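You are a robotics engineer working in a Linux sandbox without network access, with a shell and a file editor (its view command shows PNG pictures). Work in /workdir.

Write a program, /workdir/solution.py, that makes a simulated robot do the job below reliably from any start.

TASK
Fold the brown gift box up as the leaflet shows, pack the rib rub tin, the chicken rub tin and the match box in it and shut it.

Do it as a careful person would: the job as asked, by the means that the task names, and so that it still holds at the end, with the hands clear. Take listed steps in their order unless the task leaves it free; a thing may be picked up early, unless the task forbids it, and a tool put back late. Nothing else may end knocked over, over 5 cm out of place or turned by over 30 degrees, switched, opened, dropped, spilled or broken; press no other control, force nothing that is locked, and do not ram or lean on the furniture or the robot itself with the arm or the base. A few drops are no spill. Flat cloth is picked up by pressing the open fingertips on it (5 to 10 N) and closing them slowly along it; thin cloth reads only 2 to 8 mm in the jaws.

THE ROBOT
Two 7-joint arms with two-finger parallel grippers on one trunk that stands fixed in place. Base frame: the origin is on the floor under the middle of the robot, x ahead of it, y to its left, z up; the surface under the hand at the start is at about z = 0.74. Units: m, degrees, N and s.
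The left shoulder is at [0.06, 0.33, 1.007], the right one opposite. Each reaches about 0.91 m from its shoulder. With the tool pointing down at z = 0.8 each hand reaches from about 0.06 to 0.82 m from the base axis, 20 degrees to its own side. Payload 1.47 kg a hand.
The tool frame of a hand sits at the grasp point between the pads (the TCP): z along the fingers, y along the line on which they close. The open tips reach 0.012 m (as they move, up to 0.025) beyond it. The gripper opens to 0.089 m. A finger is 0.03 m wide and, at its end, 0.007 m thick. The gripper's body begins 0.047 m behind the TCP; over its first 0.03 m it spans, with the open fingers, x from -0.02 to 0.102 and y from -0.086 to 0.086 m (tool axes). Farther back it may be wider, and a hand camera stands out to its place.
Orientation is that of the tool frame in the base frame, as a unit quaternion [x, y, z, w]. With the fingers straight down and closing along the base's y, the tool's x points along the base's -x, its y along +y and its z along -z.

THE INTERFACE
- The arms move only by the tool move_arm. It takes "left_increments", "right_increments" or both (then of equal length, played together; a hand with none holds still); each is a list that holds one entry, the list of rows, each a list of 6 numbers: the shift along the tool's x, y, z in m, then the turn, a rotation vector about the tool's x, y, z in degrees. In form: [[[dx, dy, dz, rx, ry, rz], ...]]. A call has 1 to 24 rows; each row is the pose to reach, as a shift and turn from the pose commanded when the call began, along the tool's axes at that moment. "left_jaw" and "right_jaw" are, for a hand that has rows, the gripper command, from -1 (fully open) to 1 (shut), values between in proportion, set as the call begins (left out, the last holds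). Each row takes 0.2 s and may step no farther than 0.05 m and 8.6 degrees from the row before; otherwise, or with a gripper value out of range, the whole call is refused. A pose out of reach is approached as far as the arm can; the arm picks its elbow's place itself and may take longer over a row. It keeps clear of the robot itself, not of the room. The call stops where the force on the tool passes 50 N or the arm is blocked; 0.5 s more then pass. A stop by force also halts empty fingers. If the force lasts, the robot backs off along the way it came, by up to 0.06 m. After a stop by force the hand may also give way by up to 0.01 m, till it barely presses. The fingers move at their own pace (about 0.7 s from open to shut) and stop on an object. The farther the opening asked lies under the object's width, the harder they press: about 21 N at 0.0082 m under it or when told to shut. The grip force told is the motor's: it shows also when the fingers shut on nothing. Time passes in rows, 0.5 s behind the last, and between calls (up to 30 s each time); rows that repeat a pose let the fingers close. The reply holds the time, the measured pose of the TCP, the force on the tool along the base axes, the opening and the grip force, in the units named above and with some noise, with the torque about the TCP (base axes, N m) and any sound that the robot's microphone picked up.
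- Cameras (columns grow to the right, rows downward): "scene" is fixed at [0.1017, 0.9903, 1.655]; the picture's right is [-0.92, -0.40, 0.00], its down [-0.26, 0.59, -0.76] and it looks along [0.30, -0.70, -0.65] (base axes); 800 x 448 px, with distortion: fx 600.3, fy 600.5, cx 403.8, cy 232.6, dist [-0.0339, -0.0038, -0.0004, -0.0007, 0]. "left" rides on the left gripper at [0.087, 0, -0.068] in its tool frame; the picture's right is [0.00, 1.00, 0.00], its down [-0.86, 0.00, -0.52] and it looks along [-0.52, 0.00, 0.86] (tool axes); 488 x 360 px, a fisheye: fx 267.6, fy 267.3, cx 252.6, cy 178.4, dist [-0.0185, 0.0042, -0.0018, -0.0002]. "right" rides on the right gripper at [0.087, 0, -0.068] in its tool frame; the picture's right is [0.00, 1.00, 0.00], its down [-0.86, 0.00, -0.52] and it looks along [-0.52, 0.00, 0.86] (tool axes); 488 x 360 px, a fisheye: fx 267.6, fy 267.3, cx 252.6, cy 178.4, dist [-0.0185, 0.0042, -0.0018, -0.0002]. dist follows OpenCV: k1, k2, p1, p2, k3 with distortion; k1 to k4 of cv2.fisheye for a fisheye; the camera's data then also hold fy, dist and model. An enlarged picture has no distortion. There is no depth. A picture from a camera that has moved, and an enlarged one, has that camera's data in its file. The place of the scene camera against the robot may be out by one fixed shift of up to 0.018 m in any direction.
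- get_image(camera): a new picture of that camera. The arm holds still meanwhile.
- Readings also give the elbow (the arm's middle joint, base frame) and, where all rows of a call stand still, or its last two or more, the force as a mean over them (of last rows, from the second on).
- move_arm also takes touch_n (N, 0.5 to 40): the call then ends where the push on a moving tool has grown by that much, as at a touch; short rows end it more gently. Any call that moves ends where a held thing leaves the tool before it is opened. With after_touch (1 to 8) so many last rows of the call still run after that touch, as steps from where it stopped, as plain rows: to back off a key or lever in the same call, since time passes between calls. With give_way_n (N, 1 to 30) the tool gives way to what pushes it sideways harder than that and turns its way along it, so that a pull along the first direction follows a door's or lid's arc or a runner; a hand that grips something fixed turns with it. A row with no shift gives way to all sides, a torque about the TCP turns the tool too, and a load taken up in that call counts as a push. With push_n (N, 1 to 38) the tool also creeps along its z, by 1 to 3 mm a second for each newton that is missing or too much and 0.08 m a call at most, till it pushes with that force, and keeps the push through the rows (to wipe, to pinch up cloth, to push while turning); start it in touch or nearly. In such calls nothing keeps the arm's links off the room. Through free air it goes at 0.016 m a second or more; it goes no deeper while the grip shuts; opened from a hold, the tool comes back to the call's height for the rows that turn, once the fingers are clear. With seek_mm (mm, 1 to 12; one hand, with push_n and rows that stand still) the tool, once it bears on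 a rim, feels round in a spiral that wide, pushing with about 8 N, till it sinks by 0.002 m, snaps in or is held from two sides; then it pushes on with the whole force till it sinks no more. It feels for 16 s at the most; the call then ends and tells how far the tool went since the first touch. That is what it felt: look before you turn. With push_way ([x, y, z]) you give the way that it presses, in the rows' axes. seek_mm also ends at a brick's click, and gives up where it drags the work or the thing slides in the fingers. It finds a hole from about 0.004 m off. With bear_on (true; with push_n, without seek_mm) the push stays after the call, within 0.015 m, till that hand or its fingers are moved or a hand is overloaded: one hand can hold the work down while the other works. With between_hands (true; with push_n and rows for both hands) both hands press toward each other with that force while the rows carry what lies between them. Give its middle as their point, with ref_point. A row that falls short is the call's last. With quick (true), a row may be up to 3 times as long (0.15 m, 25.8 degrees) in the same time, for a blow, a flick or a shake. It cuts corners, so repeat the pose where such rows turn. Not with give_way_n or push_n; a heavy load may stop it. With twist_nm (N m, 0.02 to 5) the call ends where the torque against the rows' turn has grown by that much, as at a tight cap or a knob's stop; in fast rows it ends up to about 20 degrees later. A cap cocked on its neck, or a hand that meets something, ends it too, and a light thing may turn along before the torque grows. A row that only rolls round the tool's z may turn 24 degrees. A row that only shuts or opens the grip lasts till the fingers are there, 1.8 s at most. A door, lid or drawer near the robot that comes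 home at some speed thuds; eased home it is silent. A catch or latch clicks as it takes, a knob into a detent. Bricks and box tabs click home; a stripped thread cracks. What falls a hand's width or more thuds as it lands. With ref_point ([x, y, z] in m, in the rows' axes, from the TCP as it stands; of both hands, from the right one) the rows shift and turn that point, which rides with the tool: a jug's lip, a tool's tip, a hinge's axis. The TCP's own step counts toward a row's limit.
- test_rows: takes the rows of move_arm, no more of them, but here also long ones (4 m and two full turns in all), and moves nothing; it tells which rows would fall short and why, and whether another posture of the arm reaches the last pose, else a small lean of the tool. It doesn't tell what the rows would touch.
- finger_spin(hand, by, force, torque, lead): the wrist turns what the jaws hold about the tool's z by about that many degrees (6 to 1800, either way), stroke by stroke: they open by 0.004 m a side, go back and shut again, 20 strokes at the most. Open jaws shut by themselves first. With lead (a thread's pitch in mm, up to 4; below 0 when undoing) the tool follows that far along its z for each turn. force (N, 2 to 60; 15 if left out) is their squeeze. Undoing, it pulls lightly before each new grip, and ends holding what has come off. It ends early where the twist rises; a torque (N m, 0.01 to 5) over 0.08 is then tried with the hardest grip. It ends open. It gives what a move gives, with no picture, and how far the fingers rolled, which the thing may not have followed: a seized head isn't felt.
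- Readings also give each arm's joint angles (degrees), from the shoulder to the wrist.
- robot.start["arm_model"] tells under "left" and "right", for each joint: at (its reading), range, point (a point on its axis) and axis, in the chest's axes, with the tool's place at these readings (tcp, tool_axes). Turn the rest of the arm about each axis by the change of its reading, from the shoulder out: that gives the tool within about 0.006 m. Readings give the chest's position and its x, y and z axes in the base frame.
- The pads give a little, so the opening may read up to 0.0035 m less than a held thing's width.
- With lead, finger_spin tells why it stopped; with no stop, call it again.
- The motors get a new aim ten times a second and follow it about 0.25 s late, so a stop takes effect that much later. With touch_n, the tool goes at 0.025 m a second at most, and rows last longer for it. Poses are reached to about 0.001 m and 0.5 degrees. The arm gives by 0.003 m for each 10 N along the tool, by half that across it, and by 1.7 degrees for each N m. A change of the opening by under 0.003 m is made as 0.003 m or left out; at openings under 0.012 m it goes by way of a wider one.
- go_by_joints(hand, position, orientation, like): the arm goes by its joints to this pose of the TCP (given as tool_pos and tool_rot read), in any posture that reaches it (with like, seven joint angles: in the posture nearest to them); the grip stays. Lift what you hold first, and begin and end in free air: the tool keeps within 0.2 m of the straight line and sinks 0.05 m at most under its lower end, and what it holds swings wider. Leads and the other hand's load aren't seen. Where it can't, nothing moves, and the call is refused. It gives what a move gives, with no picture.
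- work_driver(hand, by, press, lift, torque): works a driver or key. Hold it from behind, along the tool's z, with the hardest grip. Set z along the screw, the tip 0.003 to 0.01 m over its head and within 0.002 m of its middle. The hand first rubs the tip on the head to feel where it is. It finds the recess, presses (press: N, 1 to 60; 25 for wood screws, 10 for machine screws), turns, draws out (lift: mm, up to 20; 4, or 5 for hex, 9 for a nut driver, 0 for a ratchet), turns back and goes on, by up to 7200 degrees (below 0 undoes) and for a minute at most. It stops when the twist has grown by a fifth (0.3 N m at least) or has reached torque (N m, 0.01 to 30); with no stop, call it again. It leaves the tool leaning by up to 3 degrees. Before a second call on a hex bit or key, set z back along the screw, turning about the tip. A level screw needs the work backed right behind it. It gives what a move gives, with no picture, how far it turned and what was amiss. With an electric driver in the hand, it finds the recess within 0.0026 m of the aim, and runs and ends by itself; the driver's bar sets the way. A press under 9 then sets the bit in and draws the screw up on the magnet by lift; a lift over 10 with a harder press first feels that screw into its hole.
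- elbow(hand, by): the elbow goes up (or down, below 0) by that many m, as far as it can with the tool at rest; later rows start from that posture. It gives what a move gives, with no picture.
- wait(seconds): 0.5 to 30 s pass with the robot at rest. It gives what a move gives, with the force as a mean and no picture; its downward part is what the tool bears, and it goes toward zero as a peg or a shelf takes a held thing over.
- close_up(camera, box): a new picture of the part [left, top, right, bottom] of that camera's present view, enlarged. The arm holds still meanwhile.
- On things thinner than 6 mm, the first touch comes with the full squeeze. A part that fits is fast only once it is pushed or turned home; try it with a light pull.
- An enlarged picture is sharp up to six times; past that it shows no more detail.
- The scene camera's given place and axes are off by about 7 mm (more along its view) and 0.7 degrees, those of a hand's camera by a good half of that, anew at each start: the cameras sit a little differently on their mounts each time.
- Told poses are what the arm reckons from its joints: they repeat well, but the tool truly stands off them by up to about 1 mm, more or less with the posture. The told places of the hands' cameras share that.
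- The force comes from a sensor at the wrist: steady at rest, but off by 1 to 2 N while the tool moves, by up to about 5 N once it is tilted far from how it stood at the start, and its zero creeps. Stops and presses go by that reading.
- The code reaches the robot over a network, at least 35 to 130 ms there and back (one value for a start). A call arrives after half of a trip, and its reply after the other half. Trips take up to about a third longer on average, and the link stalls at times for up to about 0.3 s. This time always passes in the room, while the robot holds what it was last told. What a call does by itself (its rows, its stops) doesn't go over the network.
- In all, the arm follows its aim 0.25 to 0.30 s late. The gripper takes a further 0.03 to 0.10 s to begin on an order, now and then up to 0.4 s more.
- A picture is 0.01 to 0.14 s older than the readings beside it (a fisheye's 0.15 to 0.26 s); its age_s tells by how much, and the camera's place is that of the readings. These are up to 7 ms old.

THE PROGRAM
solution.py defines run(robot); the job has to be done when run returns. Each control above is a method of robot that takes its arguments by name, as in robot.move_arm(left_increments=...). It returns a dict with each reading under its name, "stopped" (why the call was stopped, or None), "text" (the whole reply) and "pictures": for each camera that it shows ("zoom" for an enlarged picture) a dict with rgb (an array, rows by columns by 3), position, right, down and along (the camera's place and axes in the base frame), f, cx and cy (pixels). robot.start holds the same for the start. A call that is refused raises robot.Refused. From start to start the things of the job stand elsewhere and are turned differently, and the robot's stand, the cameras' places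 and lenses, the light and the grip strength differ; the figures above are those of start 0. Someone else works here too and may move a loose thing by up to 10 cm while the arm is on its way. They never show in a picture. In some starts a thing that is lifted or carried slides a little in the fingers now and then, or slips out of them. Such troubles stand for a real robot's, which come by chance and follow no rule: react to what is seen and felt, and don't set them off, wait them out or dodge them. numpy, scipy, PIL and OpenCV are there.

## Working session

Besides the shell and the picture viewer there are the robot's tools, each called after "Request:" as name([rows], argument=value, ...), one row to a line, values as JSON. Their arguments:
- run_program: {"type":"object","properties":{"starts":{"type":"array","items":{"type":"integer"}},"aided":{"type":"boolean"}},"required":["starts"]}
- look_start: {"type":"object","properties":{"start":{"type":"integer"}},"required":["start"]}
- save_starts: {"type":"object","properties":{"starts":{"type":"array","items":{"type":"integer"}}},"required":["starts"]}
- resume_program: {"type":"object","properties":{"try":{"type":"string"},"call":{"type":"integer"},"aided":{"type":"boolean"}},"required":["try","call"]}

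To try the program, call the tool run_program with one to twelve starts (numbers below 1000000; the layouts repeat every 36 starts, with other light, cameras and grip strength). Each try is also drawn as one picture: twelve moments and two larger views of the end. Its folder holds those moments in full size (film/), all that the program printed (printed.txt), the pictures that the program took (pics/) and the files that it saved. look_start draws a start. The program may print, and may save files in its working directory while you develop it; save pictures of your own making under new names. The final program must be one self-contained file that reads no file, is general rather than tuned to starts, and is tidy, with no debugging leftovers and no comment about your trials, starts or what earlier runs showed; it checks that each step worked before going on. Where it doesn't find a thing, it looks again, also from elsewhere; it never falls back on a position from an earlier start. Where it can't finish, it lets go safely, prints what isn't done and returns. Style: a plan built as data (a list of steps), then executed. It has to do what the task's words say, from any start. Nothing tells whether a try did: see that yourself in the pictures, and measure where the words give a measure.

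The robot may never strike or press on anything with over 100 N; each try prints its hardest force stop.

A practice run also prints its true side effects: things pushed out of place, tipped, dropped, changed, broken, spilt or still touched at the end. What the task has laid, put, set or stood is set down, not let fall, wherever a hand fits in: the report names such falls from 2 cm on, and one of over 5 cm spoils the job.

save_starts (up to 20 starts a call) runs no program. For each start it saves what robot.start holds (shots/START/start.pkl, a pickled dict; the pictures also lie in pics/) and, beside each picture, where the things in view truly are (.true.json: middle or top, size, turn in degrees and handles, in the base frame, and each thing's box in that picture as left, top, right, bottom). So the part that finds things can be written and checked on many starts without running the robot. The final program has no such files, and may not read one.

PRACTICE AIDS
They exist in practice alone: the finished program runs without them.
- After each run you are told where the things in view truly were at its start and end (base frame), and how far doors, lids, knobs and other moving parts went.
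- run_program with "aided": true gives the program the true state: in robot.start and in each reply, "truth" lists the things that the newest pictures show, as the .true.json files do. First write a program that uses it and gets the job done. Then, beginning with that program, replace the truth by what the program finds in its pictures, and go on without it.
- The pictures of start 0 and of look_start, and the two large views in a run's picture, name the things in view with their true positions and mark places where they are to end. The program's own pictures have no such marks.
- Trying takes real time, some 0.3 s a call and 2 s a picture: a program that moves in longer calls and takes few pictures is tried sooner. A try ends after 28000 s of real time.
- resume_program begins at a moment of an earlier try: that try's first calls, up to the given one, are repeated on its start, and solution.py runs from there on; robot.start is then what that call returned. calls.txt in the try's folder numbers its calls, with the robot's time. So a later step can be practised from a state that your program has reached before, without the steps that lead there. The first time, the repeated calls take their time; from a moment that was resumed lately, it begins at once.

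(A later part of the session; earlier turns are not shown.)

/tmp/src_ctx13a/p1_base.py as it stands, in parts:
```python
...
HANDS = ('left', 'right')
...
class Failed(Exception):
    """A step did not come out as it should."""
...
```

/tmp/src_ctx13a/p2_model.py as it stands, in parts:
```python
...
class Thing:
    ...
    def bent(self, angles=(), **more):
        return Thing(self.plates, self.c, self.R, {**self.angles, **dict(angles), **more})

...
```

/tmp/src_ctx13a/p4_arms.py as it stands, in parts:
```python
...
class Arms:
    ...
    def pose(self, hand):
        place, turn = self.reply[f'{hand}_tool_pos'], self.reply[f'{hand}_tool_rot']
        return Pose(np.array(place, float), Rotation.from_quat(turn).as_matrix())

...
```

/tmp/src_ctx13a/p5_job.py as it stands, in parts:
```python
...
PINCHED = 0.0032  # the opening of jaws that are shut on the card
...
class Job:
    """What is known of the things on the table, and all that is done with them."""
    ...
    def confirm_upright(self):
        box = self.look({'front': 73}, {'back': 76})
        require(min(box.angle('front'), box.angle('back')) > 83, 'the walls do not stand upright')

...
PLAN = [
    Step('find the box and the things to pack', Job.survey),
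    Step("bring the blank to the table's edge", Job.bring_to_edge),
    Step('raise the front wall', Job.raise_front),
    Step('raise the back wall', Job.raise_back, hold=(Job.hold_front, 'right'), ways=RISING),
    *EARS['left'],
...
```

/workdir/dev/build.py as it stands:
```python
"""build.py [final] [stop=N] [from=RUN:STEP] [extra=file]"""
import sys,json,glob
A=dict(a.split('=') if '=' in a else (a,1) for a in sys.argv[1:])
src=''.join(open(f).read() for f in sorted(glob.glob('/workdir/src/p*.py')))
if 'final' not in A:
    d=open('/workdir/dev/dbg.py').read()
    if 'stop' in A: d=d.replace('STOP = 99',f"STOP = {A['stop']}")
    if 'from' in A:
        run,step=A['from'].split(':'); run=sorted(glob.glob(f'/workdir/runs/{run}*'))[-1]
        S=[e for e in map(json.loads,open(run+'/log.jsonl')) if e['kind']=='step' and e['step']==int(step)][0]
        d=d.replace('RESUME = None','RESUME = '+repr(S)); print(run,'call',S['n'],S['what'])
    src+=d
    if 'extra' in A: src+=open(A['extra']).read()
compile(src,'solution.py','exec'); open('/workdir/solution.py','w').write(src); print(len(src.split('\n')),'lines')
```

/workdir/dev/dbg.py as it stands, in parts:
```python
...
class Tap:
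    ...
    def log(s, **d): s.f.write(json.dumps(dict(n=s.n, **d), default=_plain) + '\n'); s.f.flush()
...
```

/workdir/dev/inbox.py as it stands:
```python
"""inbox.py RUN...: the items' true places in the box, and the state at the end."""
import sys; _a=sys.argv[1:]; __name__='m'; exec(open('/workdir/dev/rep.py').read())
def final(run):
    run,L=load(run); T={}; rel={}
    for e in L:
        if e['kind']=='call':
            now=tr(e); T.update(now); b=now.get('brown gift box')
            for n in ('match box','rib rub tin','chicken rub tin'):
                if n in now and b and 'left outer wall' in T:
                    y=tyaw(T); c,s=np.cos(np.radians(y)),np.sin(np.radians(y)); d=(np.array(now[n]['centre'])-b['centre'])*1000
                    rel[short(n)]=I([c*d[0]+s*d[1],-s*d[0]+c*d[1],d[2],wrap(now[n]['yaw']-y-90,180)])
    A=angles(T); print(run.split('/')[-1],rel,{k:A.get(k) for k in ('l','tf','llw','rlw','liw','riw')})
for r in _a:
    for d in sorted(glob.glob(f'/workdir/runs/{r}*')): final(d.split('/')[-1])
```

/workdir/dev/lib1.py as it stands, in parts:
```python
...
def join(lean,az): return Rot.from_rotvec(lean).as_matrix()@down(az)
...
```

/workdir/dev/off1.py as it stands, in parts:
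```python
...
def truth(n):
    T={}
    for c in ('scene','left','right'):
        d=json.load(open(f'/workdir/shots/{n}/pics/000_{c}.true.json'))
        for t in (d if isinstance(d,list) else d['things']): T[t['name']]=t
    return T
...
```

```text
truly, parts that move: brown gift box left back ear turns from 90 (shut) to 0 (open) degrees: 0 at the start, -5.3 to 164.5 on the way, 89.6 at the end; brown gift box left outer wall turns from 90 (shut) to 0 (open) degrees: 0 at the start, -0.1 to 90.3 on the way, 89.6 at the end; brown gift box left wall top turns from 90 (shut) to 0 (open) degrees: 0 at the start, 0 to 99.1 on the way, 87.6 at the end; brown gift box back wall turns from 90 (shut) to 0 (open) degrees: -0 at the start, -0 to 91.1 on the way, 91 at the end; brown gift box left lid wing turns from 90 (shut) to 0 (open) degrees: 0 at the start, -0.1 to 165.1 on the way, 89.2 at the end; brown gift box left inner wall turns from 90 (shut) to 0 (open) degrees: 0 at the start, 0 to 108.9 on the way, 91.9 at the end; brown gift box lid turns from 90 (shut) to 0 (open) degrees: 0 at the start, -6.1 to 89.8 on the way, 89.8 at the end; brown gift box left front ear turns from 90 (shut) to 0 (open) degrees: -0 at the start, -1 to 172 on the way, 89.6 at the end
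Could not pack the chicken rub tin: the right hand lost its hold.
end 670.7

start 177: the program ran to its end; ended at 582 s after 354 calls; force stops 0; side effects: none; picture: runs/065_start177/film.png
truly, at the start (base frame, m): brown gift box middle [0.479, 0.104, 0.741], turned -100.0 degrees; rib rub tin middle [0.508, -0.349, 0.748], turned 159.0 degrees; brown gift box inside top [0.483, 0.103, 0.743], turned -100.0 degrees; chicken rub tin middle [0.773, -0.156, 0.748], turned 118.0 degrees; match box middle [0.74, 0.345, 0.748], turned 96.0 degrees; brown gift box left outer wall middle [0.505, 0.246, 0.741], turned to 0.0 degrees (shut 90.0, open 0.0); brown gift box left wall top middle [0.512, 0.285, 0.741], turned to 0.0 degrees (shut 90.0, open 0.0); brown gift box left front ear middle [0.403, 0.255, 0.741], turned to -0.0 degrees (shut 90.0, open 0.0); brown gift box left inner wall middle [0.519, 0.324, 0.741], turned to 0.0 degrees (shut 90.0, open 0.0); brown gift box left back ear middle [0.603, 0.218, 0.741], turned to 0.0 degrees (shut 90.0, open 0.0); brown gift box front wall middle [0.378, 0.122, 0.741], turned to 0.0 degrees (shut 90.0, open 0.0); brown gift box right inner wall middle [0.439, -0.117, 0.741], turned to 0.0 degrees (shut 90.0, open 0.0); brown gift box right wall top middle [0.446, -0.078, 0.741], turned to 0.0 degrees (shut 90.0, open 0.0); brown gift box right outer wall middle [0.453, -0.039, 0.741], turned to -0.0 degrees (shut 90.0, open 0.0); brown gift box back wall middle [0.581, 0.085, 0.741], turned to -0.0 degrees (shut 90.0, open 0.0); brown gift box right back ear middle [0.555, -0.047, 0.741], turned to 0.0 degrees (shut 90.0, open 0.0)
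truly, at the end (base frame, m): brown gift box left wall top middle [0.475, 0.105, 0.815], turned to 88.3 degrees (shut 90.0, open 0.0); brown gift box right wall top middle [0.477, -0.105, 0.815], turned to 88.0 degrees (shut 90.0, open 0.0); brown gift box left lid wing middle [0.475, 0.098, 0.786], turned to 89.2 degrees (shut 90.0, open 0.0); brown gift box left outer wall middle [0.475, 0.109, 0.778], turned to 89.6 degrees (shut 90.0, open 0.0); brown gift box right lid wing middle [0.477, -0.097, 0.786], turned to 89.2 degrees (shut 90.0, open 0.0); brown gift box right outer wall middle [0.477, -0.108, 0.778], turned to 89.6 degrees (shut 90.0, open 0.0); brown gift box left inner wall middle [0.475, 0.102, 0.779], turned to 91.1 degrees (shut 90.0, open 0.0); brown gift box right inner wall middle [0.477, -0.101, 0.779], turned to 91.4 degrees (shut 90.0, open 0.0); brown gift box tuck flap middle [0.412, 0.0, 0.78], turned to 90.0 degrees (shut 90.0, open 0.0); brown gift box front wall middle [0.409, 0.0, 0.778], turned to 89.3 degrees (shut 90.0, open 0.0); brown gift box lid middle [0.476, 0.0, 0.814], turned to 89.7 degrees (shut 90.0, open 0.0); brown gift box back wall middle [0.542, 0.001, 0.778], turned to 91.0 degrees (shut 90.0, open 0.0)
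truly, parts that move: brown gift box left outer wall turns from 90 (shut) to 0 (open) degrees: 0 at the start, 0 to 90.3 on the way, 89.6 at the end; brown gift box left wall top turns from 90 (shut) to 0 (open) degrees: 0 at the start, 0 to 99.6 on the way, 88.3 at the end; brown gift box left front ear turns from 90 (shut) to 0 (open) degrees: -0 at the start, -1 to 172 on the way, 89.6 at the end; brown gift box left inner wall turns from 90 (shut) to 0 (open) degrees: 0 at the start, 0 to 109.4 on the way, 91.1 at the end; brown gift box left back ear turns from 90 (shut) to 0 (open) degrees: 0 at the start, -5.2 to 165.6 on the way, 89.6 at the end; brown gift box front wall turns from 90 (shut) to 0 (open) degrees: 0 at the start, 0 to 91.1 on the way, 89.3 at the end; brown gift box right inner wall turns from 90 (shut) to 0 (open) degrees: 0 at the start, 0 to 109.4 on the way, 91.4 at the end; brown gift box right wall top turns from 90 (shut) to 0 (open) degrees: 0 at the start, 0 to 99.9 on the way, 88 at the end
end 581.9

start 178: the program ran to its end; ended at 661 s after 393 calls; force stops 0; side effects: none; picture: runs/065_start178/film.png
truly, at the start (base frame, m): brown gift box middle [0.441, 0.02, 0.741], turned 159.0 degrees; rib rub tin middle [0.298, -0.416, 0.748], turned -151.0 degrees; brown gift box inside top [0.439, 0.016, 0.743], turned 159.0 degrees; chicken rub tin middle [0.54, -0.464, 0.748], turned -118.0 degrees; match box middle [0.401, 0.269, 0.748], turned 171.0 degrees; brown gift box front wall middle [0.477, 0.116, 0.741], turned to 0.0 degrees (shut 90.0, open 0.0); brown gift box right front ear middle [0.35, 0.162, 0.741], turned to -0.0 degrees (shut 90.0, open 0.0); brown gift box left lid wing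 middle [0.485, -0.216, 0.741], turned to 0.0 degrees (shut 90.0, open 0.0); brown gift box right outer wall middle [0.305, 0.071, 0.741], turned to -0.0 degrees (shut 90.0, open 0.0); brown gift box tuck flap middle [0.335, -0.263, 0.741], turned to -0.0 degrees (shut 90.0, open 0.0); brown gift box left front ear middle [0.603, 0.068, 0.741], turned to -0.0 degrees (shut 90.0, open 0.0); brown gift box right wall top middle [0.268, 0.085, 0.741], turned to 0.0 degrees (shut 90.0, open 0.0); brown gift box lid middle [0.369, -0.172, 0.741], turned to 0.0 degrees (shut 90.0, open 0.0); brown gift box left outer wall middle [0.576, -0.031, 0.741], turned to 0.0 degrees (shut 90.0, open 0.0); brown gift box back wall middle [0.404, -0.077, 0.741], turned to -0.0 degrees (shut 90.0, open 0.0); brown gift box right inner wall middle [0.231, 0.098, 0.741], turned to 0.0 degrees (shut 90.0, open 0.0)
truly, at the end (base frame, m): brown gift box right wall top middle [0.476, -0.106, 0.815], turned to 87.7 degrees (shut 90.0, open 0.0); brown gift box left wall top middle [0.477, 0.105, 0.815], turned to 87.5 degrees (shut 90.0, open 0.0); brown gift box right outer wall middle [0.476, -0.109, 0.778], turned to 89.6 degrees (shut 90.0, open 0.0); brown gift box right lid wing middle [0.476, -0.098, 0.786], turned to 89.2 degrees (shut 90.0, open 0.0); brown gift box left lid wing middle [0.477, 0.097, 0.786], turned to 89.2 degrees (shut 90.0, open 0.0); brown gift box left outer wall middle [0.477, 0.108, 0.778], turned to 89.6 degrees (shut 90.0, open 0.0); brown gift box right inner wall middle [0.476, -0.102, 0.779], turned to 91.7 degrees (shut 90.0, open 0.0); brown gift box left inner wall middle [0.477, 0.101, 0.779], turned to 91.9 degrees (shut 90.0, open 0.0); brown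 gift box front wall middle [0.41, 0.0, 0.778], turned to 89.3 degrees (shut 90.0, open 0.0); brown gift box lid middle [0.477, 0.0, 0.813], turned to 89.9 degrees (shut 90.0, open 0.0); brown gift box back wall middle [0.543, -0.001, 0.778], turned to 91.0 degrees (shut 90.0, open 0.0)
truly, parts that move: brown gift box front wall turns from 90 (shut) to 0 (open) degrees: 0 at the start, 0 to 91 on the way, 89.3 at the end; brown gift box right front ear turns from 90 (shut) to 0 (open) degrees: -0 at the start, -1 to 172 on the way, 89.6 at the end; brown gift box left lid wing turns from 90 (shut) to 0 (open) degrees: 0 at the start, -0.8 to 163.6 on the way, 89.2 at the end; brown gift box right outer wall turns from 90 (shut) to 0 (open) degrees: -0 at the start, -0 to 90.3 on the way, 89.6 at the end; brown gift box tuck flap turns from 90 (shut) to 0 (open) degrees: -0 at the start, -0.2 to 107.3 on the way, 89.8 at the end; brown gift box left front ear turns from 90 (shut) to 0 (open) degrees: -0 at the start, -1 to 172 on the way, 89.6 at the end; brown gift box right wall top turns from 90 (shut) to 0 (open) degrees: 0 at the start, -0.2 to 99.7 on the way, 87.7 at the end; brown gift box lid turns from 90 (shut) to 0 (open) degrees: 0 at the start, -5.7 to 89.9 on the way, 89.9 at the end
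Could not pack the match box: the left hand lost its hold.
Could not pack the chicken rub tin: the right hand lost its hold.
end 660.6

start 179: the program ran to its end; ended at 602 s after 355 calls; force stops 0; side effects: none; picture: runs/065_start179/film.png
truly, at the start (base frame, m): brown gift box middle [0.449, -0.031, 0.741], turned -65.0 degrees; rib rub tin middle [0.414, -0.402, 0.748], turned 9.0 degrees; brown gift box inside top [0.452, -0.029, 0.743], turned -65.0 degrees; chicken rub tin middle [0.728, -0.189, 0.748], turned -170.0 degrees; match box middle [0.488, 0.343, 0.748], turned -29.0 degrees; brown gift box left outer wall middle [0.388, 0.101, 0.741], turned to 0.0 degrees (shut 90.0, open 0.0); brown gift box left wall top middle [0.372, 0.138, 0.741], turned to 0.0 degrees (shut 90.0, open 0.0); brown gift box left front ear middle [0.3, 0.05, 0.741], turned to -0.0 degrees (shut 90.0, open 0.0); brown gift box left inner wall middle [0.355, 0.173, 0.741], turned to 0.0 degrees (shut 90.0, open 0.0); brown gift box left back ear middle [0.485, 0.135, 0.741], turned to 0.0 degrees (shut 90.0, open 0.0); brown gift box right front ear middle [0.412, -0.196, 0.741], turned to -0.0 degrees (shut 90.0, open 0.0); brown gift box front wall middle [0.355, -0.073, 0.741], turned to 0.0 degrees (shut 90.0, open 0.0); brown gift box back wall middle [0.542, 0.012, 0.741], turned to -0.0 degrees (shut 90.0, open 0.0); brown gift box right outer wall middle [0.509, -0.162, 0.741], turned to -0.0 degrees (shut 90.0, open 0.0); brown gift box right wall top middle [0.526, -0.199, 0.741], turned to 0.0 degrees (shut 90.0, open 0.0); brown gift box right inner wall middle [0.542, -0.234, 0.741], turned to 0.0 degrees (shut 90.0, open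 0.0)
truly, at the end (base frame, m): brown gift box middle [0.479, -0.001, 0.741], turned -89.0 degrees; brown gift box left wall top middle [0.478, 0.104, 0.815], turned to 88.5 degrees (shut 90.0, open 0.0); brown gift box right wall top middle [0.48, -0.106, 0.815], turned to 88.4 degrees (shut 90.0, open 0.0); brown gift box left lid wing middle [0.478, 0.096, 0.786], turned to 89.2 degrees (shut 90.0, open 0.0); brown gift box left outer wall middle [0.478, 0.108, 0.778], turned to 89.6 degrees (shut 90.0, open 0.0); brown gift box right lid wing middle [0.48, -0.098, 0.786], turned to 89.2 degrees (shut 90.0, open 0.0); brown gift box right outer wall middle [0.48, -0.11, 0.778], turned to 89.6 degrees (shut 90.0, open 0.0); brown gift box left inner wall middle [0.478, 0.1, 0.779], turned to 90.9 degrees (shut 90.0, open 0.0); brown gift box right inner wall middle [0.48, -0.102, 0.779], turned to 91.1 degrees (shut 90.0, open 0.0); brown gift box tuck flap middle [0.415, -0.002, 0.78], turned to 90.2 degrees (shut 90.0, open 0.0); brown gift box front wall middle [0.412, -0.002, 0.778], turned to 89.3 degrees (shut 90.0, open 0.0); brown gift box lid middle [0.479, -0.001, 0.814], turned to 89.5 degrees (shut 90.0, open 0.0)
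truly, parts that move: brown gift box left outer wall turns from 90 (shut) to 0 (open) degrees: 0 at the start, 0 to 90.3 on the way, 89.6 at the end; brown gift box left wall top turns from 90 (shut) to 0 (open) degrees: 0 at the start, 0 to 99.8 on the way, 88.5 at the end; brown gift box left front ear turns from 90 (shut) to 0 (open) degrees: -0 at the start, -1 to 172 on the way, 89.6 at the end; brown gift box left inner wall turns from 90 (shut) to 0 (open) degrees: 0 at the start, 0 to 109.4 on the way, 90.9 at the end; brown gift box left back ear turns from 90 (shut) to 0 (open) degrees: 0 at the start, -5.1 to 162.6 on the way, 89.6 at the end; brown gift box right front ear turns from 90 (shut) to 0 (open) degrees: -0 at the start, -1 to 172 on the way, 89.6 at the end; brown gift box front wall turns from 90 (shut) to 0 (open) degrees: 0 at the start, 0 to 91 on the way, 89.3 at the end; brown gift box back wall turns from 90 (shut) to 0 (open) degrees: -0 at the start, -0 to 91.1 on the way, 91 at the end
end 601.6
```

```bash
cd /workdir && python3 dev/inbox.py 065 && cat dev/rep.py | head -60
```

```text
065_start168 {'mb': [-67, 4, 10, -1], 'rrt': [62, 4, 10, 1], 'crt': [-5, 3, 10, 0]} {'l': 90, 'tf': 90, 'llw': 89, 'rlw': 89, 'liw': 92, 'riw': 92}
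065_start169 {'mb': [-67, 5, 10, -1], 'rrt': [64, 2, 10, 1], 'crt': [-4, 2, 10, 0]} {'l': 90, 'tf': 90, 'llw': 89, 'rlw': 89, 'liw': 91, 'riw': 93}
065_start170 {'mb': [-69, 4, 10, -2], 'rrt': [62, 4, 10, 0], 'crt': [-5, 4, 10, -1]} {'l': 90, 'tf': 90, 'llw': 89, 'rlw': 89, 'liw': 91, 'riw': 92}
065_start171 {'mb': [-68, 3, 10, -2], 'rrt': [63, 5, 10, 0], 'crt': [-5, 4, 10, -1]} {'l': 90, 'tf': 89, 'llw': 89, 'rlw': 90, 'liw': 92, 'riw': 93}
065_start172 {'mb': [-67, 4, 10, 0], 'rrt': [63, 6, 10, 1], 'crt': [-3, 3, 10, 0]} {'l': 90, 'tf': 90, 'llw': 89, 'rlw': 89, 'liw': 92, 'riw': 91}
065_start173 {'mb': [-67, 5, 10, -1], 'rrt': [64, 5, 10, 1], 'crt': [-4, 4, 10, 0]} {'l': 90, 'tf': 90, 'llw': 89, 'rlw': 89, 'liw': 92, 'riw': 92}
065_start174 {'mb': [-68, 5, 10, -2], 'rrt': [62, 2, 10, 1], 'crt': [-4, 2, 10, 0]} {'l': 90, 'tf': 90, 'llw': 89, 'rlw': 89, 'liw': 92, 'riw': 92}
065_start175 {'mb': [-69, 4, 10, -1], 'rrt': [61, 5, 10, 1], 'crt': [-6, 3, 10, 0]} {'l': 90, 'tf': 90, 'llw': 89, 'rlw': 89, 'liw': 92, 'riw': 92}
065_start176 {'mb': [-68, 5, 10, -1], 'rrt': [61, 4, 10, 0], 'crt': [-5, 3, 10, 0]} {'l': 90, 'tf': 90, 'llw': 89, 'rlw': 89, 'liw': 92, 'riw': 92}
065_start177 {'mb': [-68, 4, 10, -3], 'rrt': [63, 3, 10, 0], 'crt': [-4, 4, 10, -1]} {'l': 90, 'tf': 90, 'llw': 89, 'rlw': 89, 'liw': 91, 'riw': 91}
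065_start178 {'mb': [-68, 4, 10, -2], 'rrt': [65, 2, 10, 1], 'crt': [-3, 3, 10, 0]} {'l': 90, 'tf': 90, 'llw': 89, 'rlw': 89, 'liw': 92, 'riw': 92}
065_start179 {'mb': [-68, 4, 10, 0], 'rrt': [62, 4, 10, 0], 'crt': [-4, 3, 10, 0]} {'l': 90, 'tf': 90, 'llw': 89, 'rlw': 89, 'liw': 91, 'riw': 91}
"""rep.py RUN [first last] [-v]: a try's log in short."""
import sys,json,glob,numpy as np
from scipy.spatial.transform import Rotation as Rot
def load(run):
    run=(glob.glob(f'/workdir/runs/{run}') or sorted(glob.glob(f'/workdir/runs/{run}*')))[-1]; return run,[json.loads(l.replace('"at": []','"at": ["x"]')) for l in open(run+'/log.jsonl')]
short=lambda n:''.join(w[0] for w in n.split())
def tr(e): return {t['name'].replace('brown gift box ',''):t for t in e.get('truth') or []}
def angles(T): return {short(n):round(t['now']) for n,t in T.items() if 'now' in t}
def tyaw(T):
    for a,c in (('left outer wall','right outer wall'),):
        if a in T and c in T: d=np.array(T[c]['pivot'])-T[a]['pivot']; return np.degrees(np.arctan2(d[1],d[0]))
    return T['brown gift box']['yaw']
yaw=lambda b:np.degrees(np.arctan2(b['R'][1][0],b['R'][0][0])); wrap=lambda a,p=360:(a+p/2)%p-p/2
I=lambda v:np.round(v).astype(int).tolist()
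if __name__=='__main__':
    run,L=load(sys.argv[1]); nums=[int(a) for a in sys.argv[2:] if a.isdigit()]; a,b=(nums+[0,99][len(nums):]); v='-v' in sys.argv
    lastn=-1; T={}; step=0; shown={}; print(run)
    for e in L:
        if e['kind']=='step':
            step=e['step']
            if a<=step<=b: print(f"## {step} {e['what']} t={e['t']:.0f} n={e['n']}")
        if e['kind']=='call': now=tr(e); T.update(now)
        if not a<=step<b: continue
        if e['kind']=='refused': print('  REFUSED',e['at'],e['why'][:150])
        if e['kind']=='look' and (e['n']!=lastn or e['fits']>1):
            lastn=e['n']
            t=T.get('brown gift box'); B=e['box']; A=angles(T); ch={k:x for k,x in A.items() if abs(x-shown.get(k,0))>2}; shown.update(ch)
            print(f"  #{e['n']} look {e['found']}/{e['wrong']}"+(f" x{e['fits']}" if e['fits']>1 else ''),*(['at',I(np.array(B['c'][:2])*1000),round(yaw(B))] if B else ['NONE']),*(['err',I((np.array(B['c'][:2])-t['centre'][:2])*1000),f"{wrap(yaw(B)-tyaw(T)):.1f}",
                  ' '.join(f"{k[:2]}{B['a'][k]-T[n]['now']:+.0f}" for k,n in (('front','front wall'),('back','back wall'),('lid','lid'),('flap','tuck flap')) if k in B['a'] and n in T and abs(B['a'][k]-T[n]['now'])>2.5)] if B and t else []),'|',' '.join(f'{k}={x}' for k,x in ch.items()))
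        if e['kind']=='packed' and e['at'] is not None:
            t,bb=T[e['name']],T['brown gift box']; y=np.radians(tyaw(T)); d=(np.array(t['centre'])-bb['centre'])*1000
            print(f"  #{e['n']} {short(e['name'])} packed",I(e['at']),'true',I([np.cos(y)*d[0]+np.sin(y)*d[1],-np.sin(y)*d[0]+np.cos(y)*d[1],d[2],wrap(t['yaw']-tyaw(T)-90,180)]))
        if e['kind']=='inhand':
            c=np.array(e['item']['c']); t=min([T[n] for n in ('match box','rib rub tin','chicken rub tin') if n in T],key=lambda t:np.linalg.norm(t['centre']-c))
            print(f"  #{e['n']} in hand {e['found']}/{e['wrong']} moved",I((c-e['guess']['c'])*1000),'err',I((c+[0,0,0.008]-t['centre'])*1000),'tilt',t['tilt'])
        if e['kind']=='item':
            t=T.get(e['name']); B=e['item']; print(f"  #{e['n']} {short(e['name'])}",max(e['fits'],default=None),*(['at',I(np.array(B['c'][:2])*1000)] if B else ['NONE']),*(['err',I((np.array(B['c'][:2])-t['centre'][:2])*1000),f"{wrap(yaw(B)-t['yaw'],180):.0f}"] if B and t else []))
        if e['kind']=='call' and e['call'] in('move_arm','go_by_joints'):
            r=e['r']; out=[]; odd=r['stopped'] and not e['at'][0].startswith('set_down') or e['heard'] and 'heard' in e['heard'][-1]
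            for h in ('left','right'):
                p=np.array(e['aim'][h][:3]); R=Rot.from_quat(e['aim'][h][3:]); k=e['args']
                if h+'_increments' in k: row=np.array(k[h+'_increments']); p,R=p+R.apply(row[:3]),R*Rot.from_rotvec(row[3:],degrees=True)
                elif k.get('hand')==h: p,R=np.array(k['position']),Rot.from_quat(k['orientation'])
                else: continue
                err=(np.array(r[h+'_tool_pos'])-p)*1000; ang=np.degrees((R.inv()*Rot.from_quat(r[h+'_tool_rot'])).magnitude()); F=np.array(r[h+'_contact_force']); q=np.array(r[h+'_joint angles'])
                bad=('push_n' not in k and (np.linalg.norm(err)>(9 if 'touch_n' in k else 6) or np.linalg.norm(F)>12)) or ang>2.5 or np.abs(q[[0,2,4,6]]).max()>172
                odd=odd or bad; out.append(f"{h[0]} e={I(err)} {ang:.1f} F={I(F)} o={r[h+'_opening']*1000:.1f}"+(f' q={I(q)}' if bad else ''))
            if v or odd:
                A=angles(now); ch={k:x for k,x in A.items() if abs(x-shown.get(k,0))>2}; shown.update(ch); t=now.get('brown gift box')
                print(f"  #{e['n']} {r['time']:.0f}s {e['at'][0]}",' '.join(out),(r['stopped'] or '')[11:70],*[h for h in e['heard'] if 'heard' in h],'|',*([I(np.array(t['centre'])*1000),t['yaw']] if t and v else []),' '.join(f'{k}={x}' for k,x in ch.items()))
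```

```bash
cd /workdir && cat > /tmp/up.py <<'EOF'
import json,sys,glob
for d in sorted(glob.glob(f'runs/{sys.argv[1]}_*')):
    L=[json.loads(l) for l in open(d+'/log.jsonl')]
    out=[]
    last=None; truth={}
    for e in L:
        if e['kind']=='call':
            last=e
            for t in e.get('truth') or []:
                truth[t.get('name')]=t
        if e['kind']=='look' and last and any(a.startswith('confirm_upright') for a in last['at']):
            b=e['box']
            def ta(n):
                t=truth.get('brown gift box '+n,{}); return t.get('turned_to', t.get('angle', t.get('value')))
            where='side' if any(a.startswith('raise_side') for a in last['at']) else 'ears'
            out.append(f"{where} {b['a'].get('front'):.0f}/{b['a'].get('back'):.0f} f{e['found']}/{e['wrong']}" if b else f'{where} None')
    print(d[-3:],' | '.join(out))
EOF
python3 /tmp/up.py 065
```

```text
168 ears 91/89 f244/0 | ears 91/89 f244/0 | side 90/88 f132/3 | side 88/88 f125/0
169 ears 92/91 f250/3 | ears 92/91 f250/3 | side 90/91 f148/1 | side 91/88 f92/8
170 ears 92/89 f237/1 | ears 92/89 f237/1 | side 91/88 f116/2 | side 91/87 f129/3
171 ears 91/89 f248/0 | ears 91/89 f249/0 | side 90/88 f168/2 | side 89/88 f130/1
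172 ears 91/91 f255/2 | ears 91/91 f255/2 | side 90/90 f138/3 | side 89/90 f121/0
173 ears 91/89 f225/1 | ears 91/90 f226/0 | side 91/88 f145/2 | side 90/87 f116/0
174 ears 91/90 f246/2 | ears 91/90 f243/2 | side 91/89 f160/5 | side 87/88 f115/2
175 ears 91/89 f222/3 | ears 91/89 f223/3 | side 90/89 f107/1 | side 89/88 f105/0
176 ears 92/91 f225/0 | ears 92/91 f224/0 | side 91/89 f160/3 | side 90/89 f120/0
177 ears 91/90 f224/3 | ears 91/90 f224/3 | side 91/91 f144/2 | side 88/89 f89/0
178 ears 91/89 f270/0 | ears 91/89 f271/0 | side 90/88 f139/1 | side 89/88 f104/0
179 ears 91/89 f231/0 | ears 91/89 f232/0 | side 89/88 f113/1 | side 89/87 f92/0
```

```bash
cd /workdir && ls runs | grep -E '^06[2-4]' | grep 158; python3 dev/rep.py 063_start158 8 9 -v | head -50; cat /tmp/ex1.py
```

```text
062_start158
063_start158
064_start158
/workdir/runs/063_start158
## 8 roll the left side wall in t=224 n=131
  #134 look 279/0 at [493, 0] -89 err [-1, 0] 0.5  | lfe=89 fw=71 lbe=83 rfe=89 bw=66 rbe=87
  #135 231s hold_ears:944 r e=[0, 0, 0] 0.2 F=[0, 0, 0] o=0.0  | [494, 0, 742] -90.0 
  #136 232s hold_ears:945 r e=[-1, 0, 0] 0.2 F=[0, 0, 0] o=55.3  | [494, 0, 742] -90.0 
  #137 234s hold_ears:946 r e=[0, 0, 0] 0.2 F=[1, -1, 0] o=2.8  | [494, 0, 742] -89.0 rbe=90
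  #138 236s hold_ears:948 r e=[1, 0, 5] 1.0 F=[-2, -2, 9] o=2.8  | [495, 0, 742] -89.0 bw=85
  #139 238s hold_ears:949 l e=[0, 0, 0] 0.2 F=[0, 1, 0] o=2.8 r e=[-1, -1, 0] 0.3 F=[0, 0, 0] o=39.9  | [494, 1, 742] -89.0 rbe=87 fw=78 bw=76
  #140 239s hold_ears:950 r e=[0, -1, 0] 0.3 F=[0, 0, 0] o=3.2  | [494, 1, 742] -89.0 
  #141 241s hold_ears:952 l e=[0, 0, 0] 0.2 F=[0, 0, 1] o=2.8 r e=[0, 0, 1] 0.2 F=[1, 0, 2] o=3.2  | [494, 0, 742] -90.0 rbe=90 fw=89 bw=87
  #142 242s hold_ears:954 r e=[0, 1, 6] 0.3 F=[-3, -1, 14] o=3.2 q=[-9, 28, 37, 123, -29, 36, -133]  | [493, 1, 742] -89.0 
  #143 243s hold_ears:955 r e=[0, 0, 0] 0.3 F=[0, 0, 0] o=2.8  | [493, 0, 742] -89.0 
  #144 244s draw_back:888 l e=[0, 0, 0] 0.2 F=[0, 0, 0] o=30.8  | [494, 0, 742] -89.0 
  #145 247s draw_back:891 l e=[0, 0, 0] 0.2 F=[0, 0, 0] o=30.8  | [494, 0, 742] -90.0 
  #146 251s stand_by:815 l e=[0, 0, 0] 0.2 F=[1, 0, 0] o=30.8  | [494, 0, 742] -90.0 
  #149 look 250/0 at [494, -1] -89 err [0, -1] 0.1  | 
  #150 256s raise_side:1163 l e=[0, -1, 0] 0.3 F=[2, 0, 0] o=30.8  | [494, 0, 742] -90.0 
  #151 258s raise_side:1164 l e=[0, 0, 0] 0.2 F=[2, 1, 0] o=0.0 r e=[-1, 0, 0] 0.4 F=[0, 0, 0] o=2.8  | [494, -1, 761] -90.0 row=10 fw=76
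  #152 260s raise_side:1165 l e=[0, 0, 0] 0.3 F=[2, 1, 0] o=0.0  | [494, -1, 761] -90.0 
  #153 264s raise_side:1168 l e=[0, 0, 0] 0.3 F=[2, 2, 0] o=0.0 r e=[1, 0, 1] 0.2 F=[0, -2, 4] o=3.2  | [494, 0, 742] -89.0 row=1 liw=6 lwt=6 low=86
  #154 265s roll_side:1193 l e=[0, 1, 0] 0.3 F=[1, 2, 1] o=59.5  | [493, 0, 741] -89.0 rfe=92 lwt=38 liw=14 lfe=93 low=90 lbe=90
  #155 267s roll_side:1197 l e=[1, -1, 3] 0.5 F=[1, 0, 6] o=60.5  | [493, 0, 741] -89.0 liw=90
  #156 268s roll_side:1198 l e=[1, -4, 8] 1.2 F=[-2, -2, 13] o=41.6 q=[19, 10, 11, 136, 4, 28, 28]  | [493, 0, 741] -89.0 lfe=90 lwt=34 liw=100
  #157 269s seat_side:1173 l e=[2, -3, 29] 4.5 F=[1, 1, 0] o=43.7 q=[20, 11, 10, 135, 0, 29, 31] row 2 (left hand): the held thing left the tool; the comman | [492, 0, 742] -89.0 liw=104
  #158 272s seat_side:1173 l e=[6, -5, 16] 1.5 F=[-2, 1, 25] o=43.0 q=[23, 14, 8, 134, -6, 28, 37]  | [493, 0, 741] -89.0 liw=110
  #159 273s seat_side:1175 l e=[6, -4, 12] 1.3 F=[1, 0, 16] o=37.4 q=[24, 14, 7, 134, -8, 28, 39]  | [493, 0, 742] -89.0 liw=113 lwt=39 fw=79
  #160 274s seat_side:1175 l e=[5, -4, 8] 1.3 F=[3, -2, 9] o=30.4 q=[24, 14, 7, 134, -8, 28, 39]  | [492, 1, 742] -89.0 liw=116 lwt=44
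  #161 276s seat_side:1176 l e=[4, -1, 5] 1.4 F=[3, 0, 6] o=19.9 q=[24, 14, 7, 135, -8, 27, 38]  | [492, 2, 742] -89.0 rfe=89 lwt=52
  #162 278s seat_side:1178 l e=[0, 0, 0] 0.5 F=[0, 0, 0] o=70.3  | [494, 2, 742] -89.0 liw=106 lwt=45
  #163 280s seat_side:1179 l e=[1, -2, -1] 0.9 F=[-5, 0, 14] o=70.3  | [494, 1, 742] -90.0 liw=95 lwt=55
  #164 282s seat_side:1181 l e=[2, -4, 5] 1.1 F=[-9, 2, 30] o=70.3  | [494, 1, 742] -90.0 lfe=93 liw=89 lwt=60
  #165 284s seat_side:1173 l e=[1, 0, -1] 0.5 F=[1, 1, 3] o=39.9  | [494, 1, 742] -89.0 liw=100 lwt=56 fw=82
  #166 285s seat_side:1175 l e=[1, 1, -2] 0.4 F=[1, 2, 1] o=31.8  | [494, 1, 743] -89.0 lfe=90 liw=107
  #167 286s seat_side:1175 l e=[0, 0, -2] 0.7 F=[2, 0, 0] o=23.4  | [493, 2, 743] -89.0 liw=114
  #168 287s seat_side:1176 l e=[1, 0, -2] 1.8 F=[2, -3, 0] o=17.1  | [494, 3, 744] -89.0 liw=122 lwt=51
  #169 288s seat_side:1178 l e=[1, -1, -1] 0.6 F=[0, 0, 3] o=70.3  | [494, 1, 742] -90.0 liw=104 lwt=46
  #170 291s seat_side:1179 l e=[2, -3, -2] 0.7 F=[-4, 0, 15] o=70.3  | [494, 1, 742] -90.0 liw=88 lwt=62
  #171 293s seat_side:1181 l e=[2, -5, 5] 1.0 F=[-8, 1, 31] o=70.3  | [494, 1, 742] -90.0 lfe=93 liw=79 lwt=69
  #172 294s seat_side:1173 l e=[1, 3, -2] 0.4 F=[0, 5, 4] o=40.9  | [494, -1, 742] -89.0 liw=94 lwt=66
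  #173 295s seat_side:1175 l e=[0, 1, -2] 0.6 F=[0, 3, 3] o=30.4  | [493, -1, 742] -89.0 liw=100
  #174 297s seat_side:1175 l e=[0, 0, -3] 0.5 F=[1, -1, 0] o=23.1  | [493, 1, 743] -89.0 lfe=90 liw=109 lwt=60
  #175 298s seat_side:1176 l e=[1, 0, -3] 2.1 F=[1, -3, 0] o=19.2  | [493, 3, 744] -89.0 liw=115 lwt=57
  #176 299s seat_side:1178 l e=[2, -2, -1] 0.4 F=[1, -1, 3] o=69.6  | [494, 2, 743] -90.0 liw=98 lwt=53
  #177 301s seat_side:1179 l e=[2, -3, -3] 0.7 F=[-3, 0, 14] o=69.6  | [494, 1, 742] -90.0 liw=81 lwt=69
  #178 303s seat_side:1181 l e=[3, -5, 5] 1.0 F=[-9, 1, 31] o=69.6  | [494, 1, 742] -90.0 lfe=93 liw=76 lwt=72
  #179 304s roll_side:1202 l e=[0, -3, -5] 0.6 F=[2, -6, -6] o=70.0  | [493, 10, 753] -89.0 lfe=89 liw=99 lwt=43
  #180 306s draw_back:888 l e=[0, -2, 0] 0.2 F=[2, -4, -2] o=88.9  | [492, 8, 746] -89.0 liw=87 low=86
  #181 308s draw_back:891 l e=[1, 2, 2] 0.0 F=[0, 0, 0] o=88.9  | [494, 1, 742] -90.0 bw=90 lwt=36
  #182 312s stand_by:815 l e=[0, 0, 0] 0.3 F=[1, 0, 0] o=88.9  | [494, 1, 742] -90.0 lbe=87
  #183 313s draw_back:888 r e=[0, 0, -1] 0.3 F=[0, 0, 0] o=30.8  | [494, 1, 741] -90.0 rbe=87 bw=78 fw=70 lbe=83

_seat = Job.seat_side
_n = {'left': 0, 'right': 0}
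def seat_side(self, hand):
    _n[hand] += 1
    if _n[hand] == 1: raise Failed('forced')
    _seat(self, hand)
Job.seat_side = seat_sideTraceback (most recent call last):
  File "/workdir/dev/rep.py", line 50, in <module>
    print(f"  #{e['n']} {r['time']:.0f}s {e['at'][0]}",' '.join(out),(r['stopped'] or '')[11:70],*[h for h in e['heard'] if 'heard' in h],'|',*([I(np.array(t['centre'])*1000),t['yaw']] if t and v else []),' '.join(f'{k}={x}' for k,x in ch.items()))
    ~~~~~^^^^^^^^^^^^^^^^^^^^^^^^^^^^^^^^^^^^^^^^^^^^^^^^^^^^^^^^^^^^^^^^^^^^^^^^^^^^^^^^^^^^^^^^^^^^^^^^^^^^^^^^^^^^^^^^^^^^^^^^^^^^^^^^^^^^^^^^^^^^^^^^^^^^^^^^^^^^^^^^^^^^^^^^^^^^^^^^^^^^^^^^^^^^^^^^^^^^^^^^^^^^^^^^^^^^^^^^^^^^^^^^^^^^^^^^^^^^^^^
BrokenPipeError: [Errno 32] Broken pipe
```

```bash
cd /workdir && cat > /tmp/ex3.py <<'EOF'

_hold, _roll = Job.hold, Job.roll_side
_first = [True]
def hold(self, how, *details):
    if _first[0]:
        self.held = (how, *details)
        self.arms.aim = {h: self.arms.pose(h) for h in HANDS}; self.arms.unsure = set(HANDS); self.arms.holding = {'right': PINCHED}
        return
    _hold(self, how, *details)
def roll_side(self, hand):
    if _first[0]:
        _first[0] = False
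        self.box = self.box.bent({'front': 90, 'back': 90, f'{hand} outer': 86, f'{hand} top': 6, f'{hand} inner': 6})
        self.confirm_upright()
        raise Failed('forced (not seen)')
    _roll(self, hand)
Job.hold = hold
PLAN[8] = PLAN[8]._replace(action=roll_side)
EOF
python3 dev/build.py from=063_start158:8 stop=10 extra=/tmp/ex3.py
```

```text
/workdir/runs/063_start158 call 131 roll the left side wall in
1603 lines
```

Request:
resume_program(try="063_start158", call=153, aided=true)

```text
start 158: the program ran to its end; ended at 376 s after 72 calls; force stops 0; side effects: rub box left side is still touched; rub box left inner is still touched; picture: runs/066_start158/film.png
truly, at the start (base frame, m): brown gift box middle [0.463, 0.106, 0.741], turned -99.0 degrees; rib rub tin middle [0.361, -0.317, 0.748], turned 57.0 degrees; brown gift box inside top [0.467, 0.106, 0.743], turned -99.0 degrees; chicken rub tin middle [0.37, -0.195, 0.748], turned -33.0 degrees; match box middle [0.481, 0.466, 0.748], turned 59.0 degrees; brown gift box left front ear middle [0.385, 0.256, 0.741], turned to -0.0 degrees (shut 90.0, open 0.0); brown gift box right inner wall middle [0.428, -0.115, 0.741], turned to 0.0 degrees (shut 90.0, open 0.0); brown gift box left outer wall middle [0.487, 0.249, 0.741], turned to 0.0 degrees (shut 90.0, open 0.0); brown gift box front wall middle [0.362, 0.123, 0.741], turned to 0.0 degrees (shut 90.0, open 0.0); brown gift box right wall top middle [0.434, -0.076, 0.741], turned to 0.0 degrees (shut 90.0, open 0.0); brown gift box left wall top middle [0.493, 0.289, 0.741], turned to 0.0 degrees (shut 90.0, open 0.0); brown gift box right outer wall middle [0.44, -0.037, 0.741], turned to -0.0 degrees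 (shut 90.0, open 0.0); brown gift box left inner wall middle [0.499, 0.328, 0.741], turned to 0.0 degrees (shut 90.0, open 0.0); brown gift box right back ear middle [0.542, -0.043, 0.741], turned to 0.0 degrees (shut 90.0, open 0.0); brown gift box left back ear middle [0.585, 0.223, 0.741], turned to 0.0 degrees (shut 90.0, open 0.0); brown gift box right front ear middle [0.342, -0.011, 0.741], turned to -0.0 degrees (shut 90.0, open 0.0)
truly, at the end (base frame, m): brown gift box middle [0.493, 0.001, 0.741], turned -90.0 degrees; rib rub tin middle [0.361, -0.317, 0.748], turned 57.0 degrees; brown gift box inside top [0.497, 0.001, 0.743], turned -90.0 degrees; chicken rub tin middle [0.413, -0.436, 0.748], turned -33.0 degrees; match box middle [0.481, 0.466, 0.748], turned 59.0 degrees; brown gift box right front ear middle [0.457, -0.104, 0.777], turned to 89.6 degrees (shut 90.0, open 0.0); brown gift box left front ear middle [0.457, 0.106, 0.777], turned to 89.6 degrees (shut 90.0, open 0.0); brown gift box left wall top middle [0.493, 0.106, 0.815], turned to 87.1 degrees (shut 90.0, open 0.0); brown gift box right wall top middle [0.494, -0.104, 0.815], turned to 88.0 degrees (shut 90.0, open 0.0); brown gift box right inner wall middle [0.494, -0.1, 0.779], turned to 91.4 degrees (shut 90.0, open 0.0); brown gift box right outer wall middle [0.494, -0.107, 0.778], turned to 89.6 degrees (shut 90.0, open 0.0); brown gift box left inner wall middle [0.493, 0.103, 0.779], turned to 93.3 degrees (shut 90.0, open 0.0); brown gift box left outer wall middle [0.493, 0.11, 0.778], turned to 89.7 degrees (shut 90.0, open 0.0); brown gift box right back ear middle [0.531, -0.104, 0.777], turned to 89.6 degrees (shut 90.0, open 0.0); brown gift box left back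 ear middle [0.53, 0.107, 0.777], turned to 89.6 degrees (shut 90.0, open 0.0); brown gift box front wall middle [0.427, 0.001, 0.778], turned to 89.8 degrees (shut 90.0, open 0.0)
truly, parts that move: brown gift box left front ear turns from 90 (shut) to 0 (open) degrees: -0 at the start, -0 to 90 on the way, 89.6 at the end; brown gift box right inner wall turns from 90 (shut) to 0 (open) degrees: 0 at the start, 0 to 109.5 on the way, 91.4 at the end; brown gift box left outer wall turns from 90 (shut) to 0 (open) degrees: 0 at the start, 0 to 90.3 on the way, 89.7 at the end; brown gift box front wall turns from 90 (shut) to 0 (open) degrees: 0 at the start, 0 to 91.4 on the way, 89.8 at the end; brown gift box right wall top turns from 90 (shut) to 0 (open) degrees: 0 at the start, 0 to 99.7 on the way, 88 at the end; brown gift box left wall top turns from 90 (shut) to 0 (open) degrees: 0 at the start, 0 to 99.5 on the way, 87.1 at the end; brown gift box right outer wall turns from 90 (shut) to 0 (open) degrees: -0 at the start, -0 to 90.3 on the way, 89.6 at the end; brown gift box left inner wall turns from 90 (shut) to 0 (open) degrees: 0 at the start, 0 to 109.1 on the way, 93.3 at the end
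Could not roll the left side wall in: forced (not seen).
end 376.0
```

```bash
cd /workdir && python3 dev/rep.py 066_start158 8 9 -v 2>/dev/null | cut -c1-170 | head -60; python3 /tmp/up.py 066
```

```text
/workdir/runs/066_start158
## 8 roll the left side wall in t=264 n=131
  #134 look 149/1 x3 at [495, -3] -89 err [0, -3] 0.4  | rfe=90 rbe=90 liw=6 lwt=6 lfe=89 low=86 fw=90
  #135 267s draw_back:898 l e=[0, 1, 0] 0.1 F=[2, 1, -1] o=0.0  | [494, 0, 742] -89.0 bw=88 liw=1
  #136 270s stand_by:815 l e=[0, 0, 0] 0.2 F=[1, 0, 0] o=0.0  | [494, 0, 742] -89.0 lbe=84
  #137 271s draw_back:895 r e=[0, 0, 0] 0.1 F=[0, 0, 0] o=30.8  | [494, 0, 741] -89.0 rbe=87 bw=78 fw=70
  #138 273s draw_back:898 r e=[0, 2, -1] 0.2 F=[0, 0, 0] o=30.8  | [494, 0, 741] -89.0 
  #139 279s stand_by:815 r e=[0, 1, -1] 0.2 F=[0, 0, 0] o=30.8  | [494, 0, 741] -89.0 lwt=1 low=41
  #142 look 409/5 x10 at [494, 1] -90 err [0, 1] -0.0  | 
  #143 285s take_hold:920 l e=[0, 0, 0] 0.2 F=[0, 0, 0] o=0.0  | [494, 0, 741] -89.0 
  #144 287s take_hold:921 l e=[0, -1, 0] 0.3 F=[0, 0, 0] o=45.5  | [494, 0, 741] -89.0 
  #145 288s take_hold:922 l e=[0, 0, 0] 0.3 F=[0, 0, 0] o=2.8  | [494, 0, 742] -89.0 
  #148 look 208/10 at [494, 1] -90 err [0, 1] -0.2  | 
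  #149 296s hold_ears:951 r e=[0, 1, 0] 0.2 F=[0, 0, 0] o=30.8  | [494, 0, 741] -89.0 
  #150 297s hold_ears:952 r e=[0, 1, 0] 0.2 F=[0, 0, 0] o=54.9  | [494, 1, 742] -89.0 bw=72
  #151 298s hold_ears:953 r e=[-1, 0, -1] 0.3 F=[1, 0, 0] o=2.8  | [494, 0, 742] -89.0 rbe=91
  #152 300s hold_ears:955 r e=[1, 1, 6] 0.9 F=[-4, -1, 10] o=3.2  | [495, 1, 742] -89.0 bw=78
  #153 302s hold_ears:956 l e=[0, 0, 0] 0.1 F=[0, 0, 0] o=2.8 r e=[0, 0, 0] 0.0 F=[0, 0, 0] o=39.9  | [494, 0, 742] -90.0 rbe=87 fw=78 bw=75
  #154 304s hold_ears:957 r e=[0, 0, 0] 0.0 F=[1, 0, 0] o=3.2  | [494, 0, 742] -90.0 rbe=91
  #155 305s hold_ears:959 l e=[0, 0, 1] 0.6 F=[-1, 1, 2] o=3.2 r e=[1, -1, 1] 0.3 F=[3, -1, 1] o=3.2  | [494, 0, 742] -90.0 fw=89 bw=84
  #156 306s hold_ears:961 r e=[1, 1, 6] 0.2 F=[-1, -2, 14] o=3.2 q=[-7, 27, 35, 124, -28, 36, -133]  | [493, 0, 742] -90.0 bw=87
  #157 307s hold_ears:962 r e=[0, 0, -1] 0.3 F=[1, -1, 0] o=3.2  | [493, 0, 742] -90.0 
  #158 308s draw_back:895 l e=[0, 0, 0] 0.4 F=[0, 0, 0] o=30.8  | [493, 1, 742] -90.0 
  #159 310s draw_back:898 l e=[0, 1, 0] 0.3 F=[0, 0, 0] o=30.8  | [493, 1, 742] -90.0 
  #160 314s stand_by:815 l e=[0, 0, 0] 0.2 F=[1, 0, 0] o=30.8  | [493, 1, 742] -90.0 
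  #163 look 216/6 x3 at [493, 2] -90 err [0, 1] 0.2  | 
  #164 319s raise_side:1169 l e=[0, 0, 0] 0.2 F=[2, 0, 0] o=30.8  | [493, 1, 742] -90.0 
  #165 320s raise_side:1170 l e=[1, 1, -1] 0.3 F=[2, 1, 0] o=0.0 r e=[0, 0, 0] 0.1 F=[1, 1, 0] o=2.8  | [492, -1, 763] -90.0 row=9
  #166 322s raise_side:1171 l e=[0, 0, 0] 0.3 F=[2, 0, 0] o=0.0  | [493, -2, 763] -90.0 
  #167 325s raise_side:1174 l e=[0, 0, 0] 0.2 F=[2, 2, 0] o=0.0 r e=[0, -1, 0] 0.1 F=[1, -1, 0] o=2.8  | [493, 0, 743] -90.0 row=0 lwt=4 low=87
  #170 look 148/1 x3 at [493, -3] -90 err [0, -3] 0.2  | 
  #171 329s roll_side:1205 l e=[0, 0, 0] 0.4 F=[1, 0, 3] o=60.5  | [492, 0, 742] -89.0 lwt=100 low=90 liw=28 lbe=90
  #172 330s roll_side:1206 l e=[0, 0, 0] 0.3 F=[0, -1, 1] o=40.3  | [492, 1, 742] -89.0 liw=44
  #173 332s roll_side:1209 l e=[0, 0, 0] 0.3 F=[0, -1, 1] o=40.3  | [492, 1, 742] -89.0 liw=59
  #174 333s roll_side:1209 l e=[0, -1, 0] 0.4 F=[1, -2, 0] o=30.8  | [492, 3, 743] -89.0 liw=64
  #175 334s roll_side:1209 l e=[1, -1, 0] 0.3 F=[1, -2, 0] o=24.1  | [492, 4, 743] -90.0 rbe=88 liw=83 lwt=84
  #176 335s roll_side:1209 l e=[0, 0, 1] 0.2 F=[0, -1, 2] o=9.1  | [493, 2, 742] -89.0 liw=109 lwt=71
  #177 336s roll_side:1209 l e=[0, 0, 0] 0.3 F=[0, 0, 0] o=70.0  | [493, 1, 742] -90.0 liw=100 lwt=80
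  #178 338s roll_side:1209 l e=[2, -2, -5] 0.6 F=[-5, 2, 16] o=70.0  heard: click, click | [493, 1, 742] -90.0 liw=92 lwt=87
  #179 339s roll_side:1210 l e=[0, 0, -2] 0.3 F=[0, 0, 0] o=70.0  | [493, 1, 742] -90.0 
## 9 roll the right side wall in t=339 n=179
158 ears 91/89 f149/1 | ears 91/88 f216/6 | ears 91/88 f217/6 | side 91/86 f148/1 | side 91/88 f98/1
```

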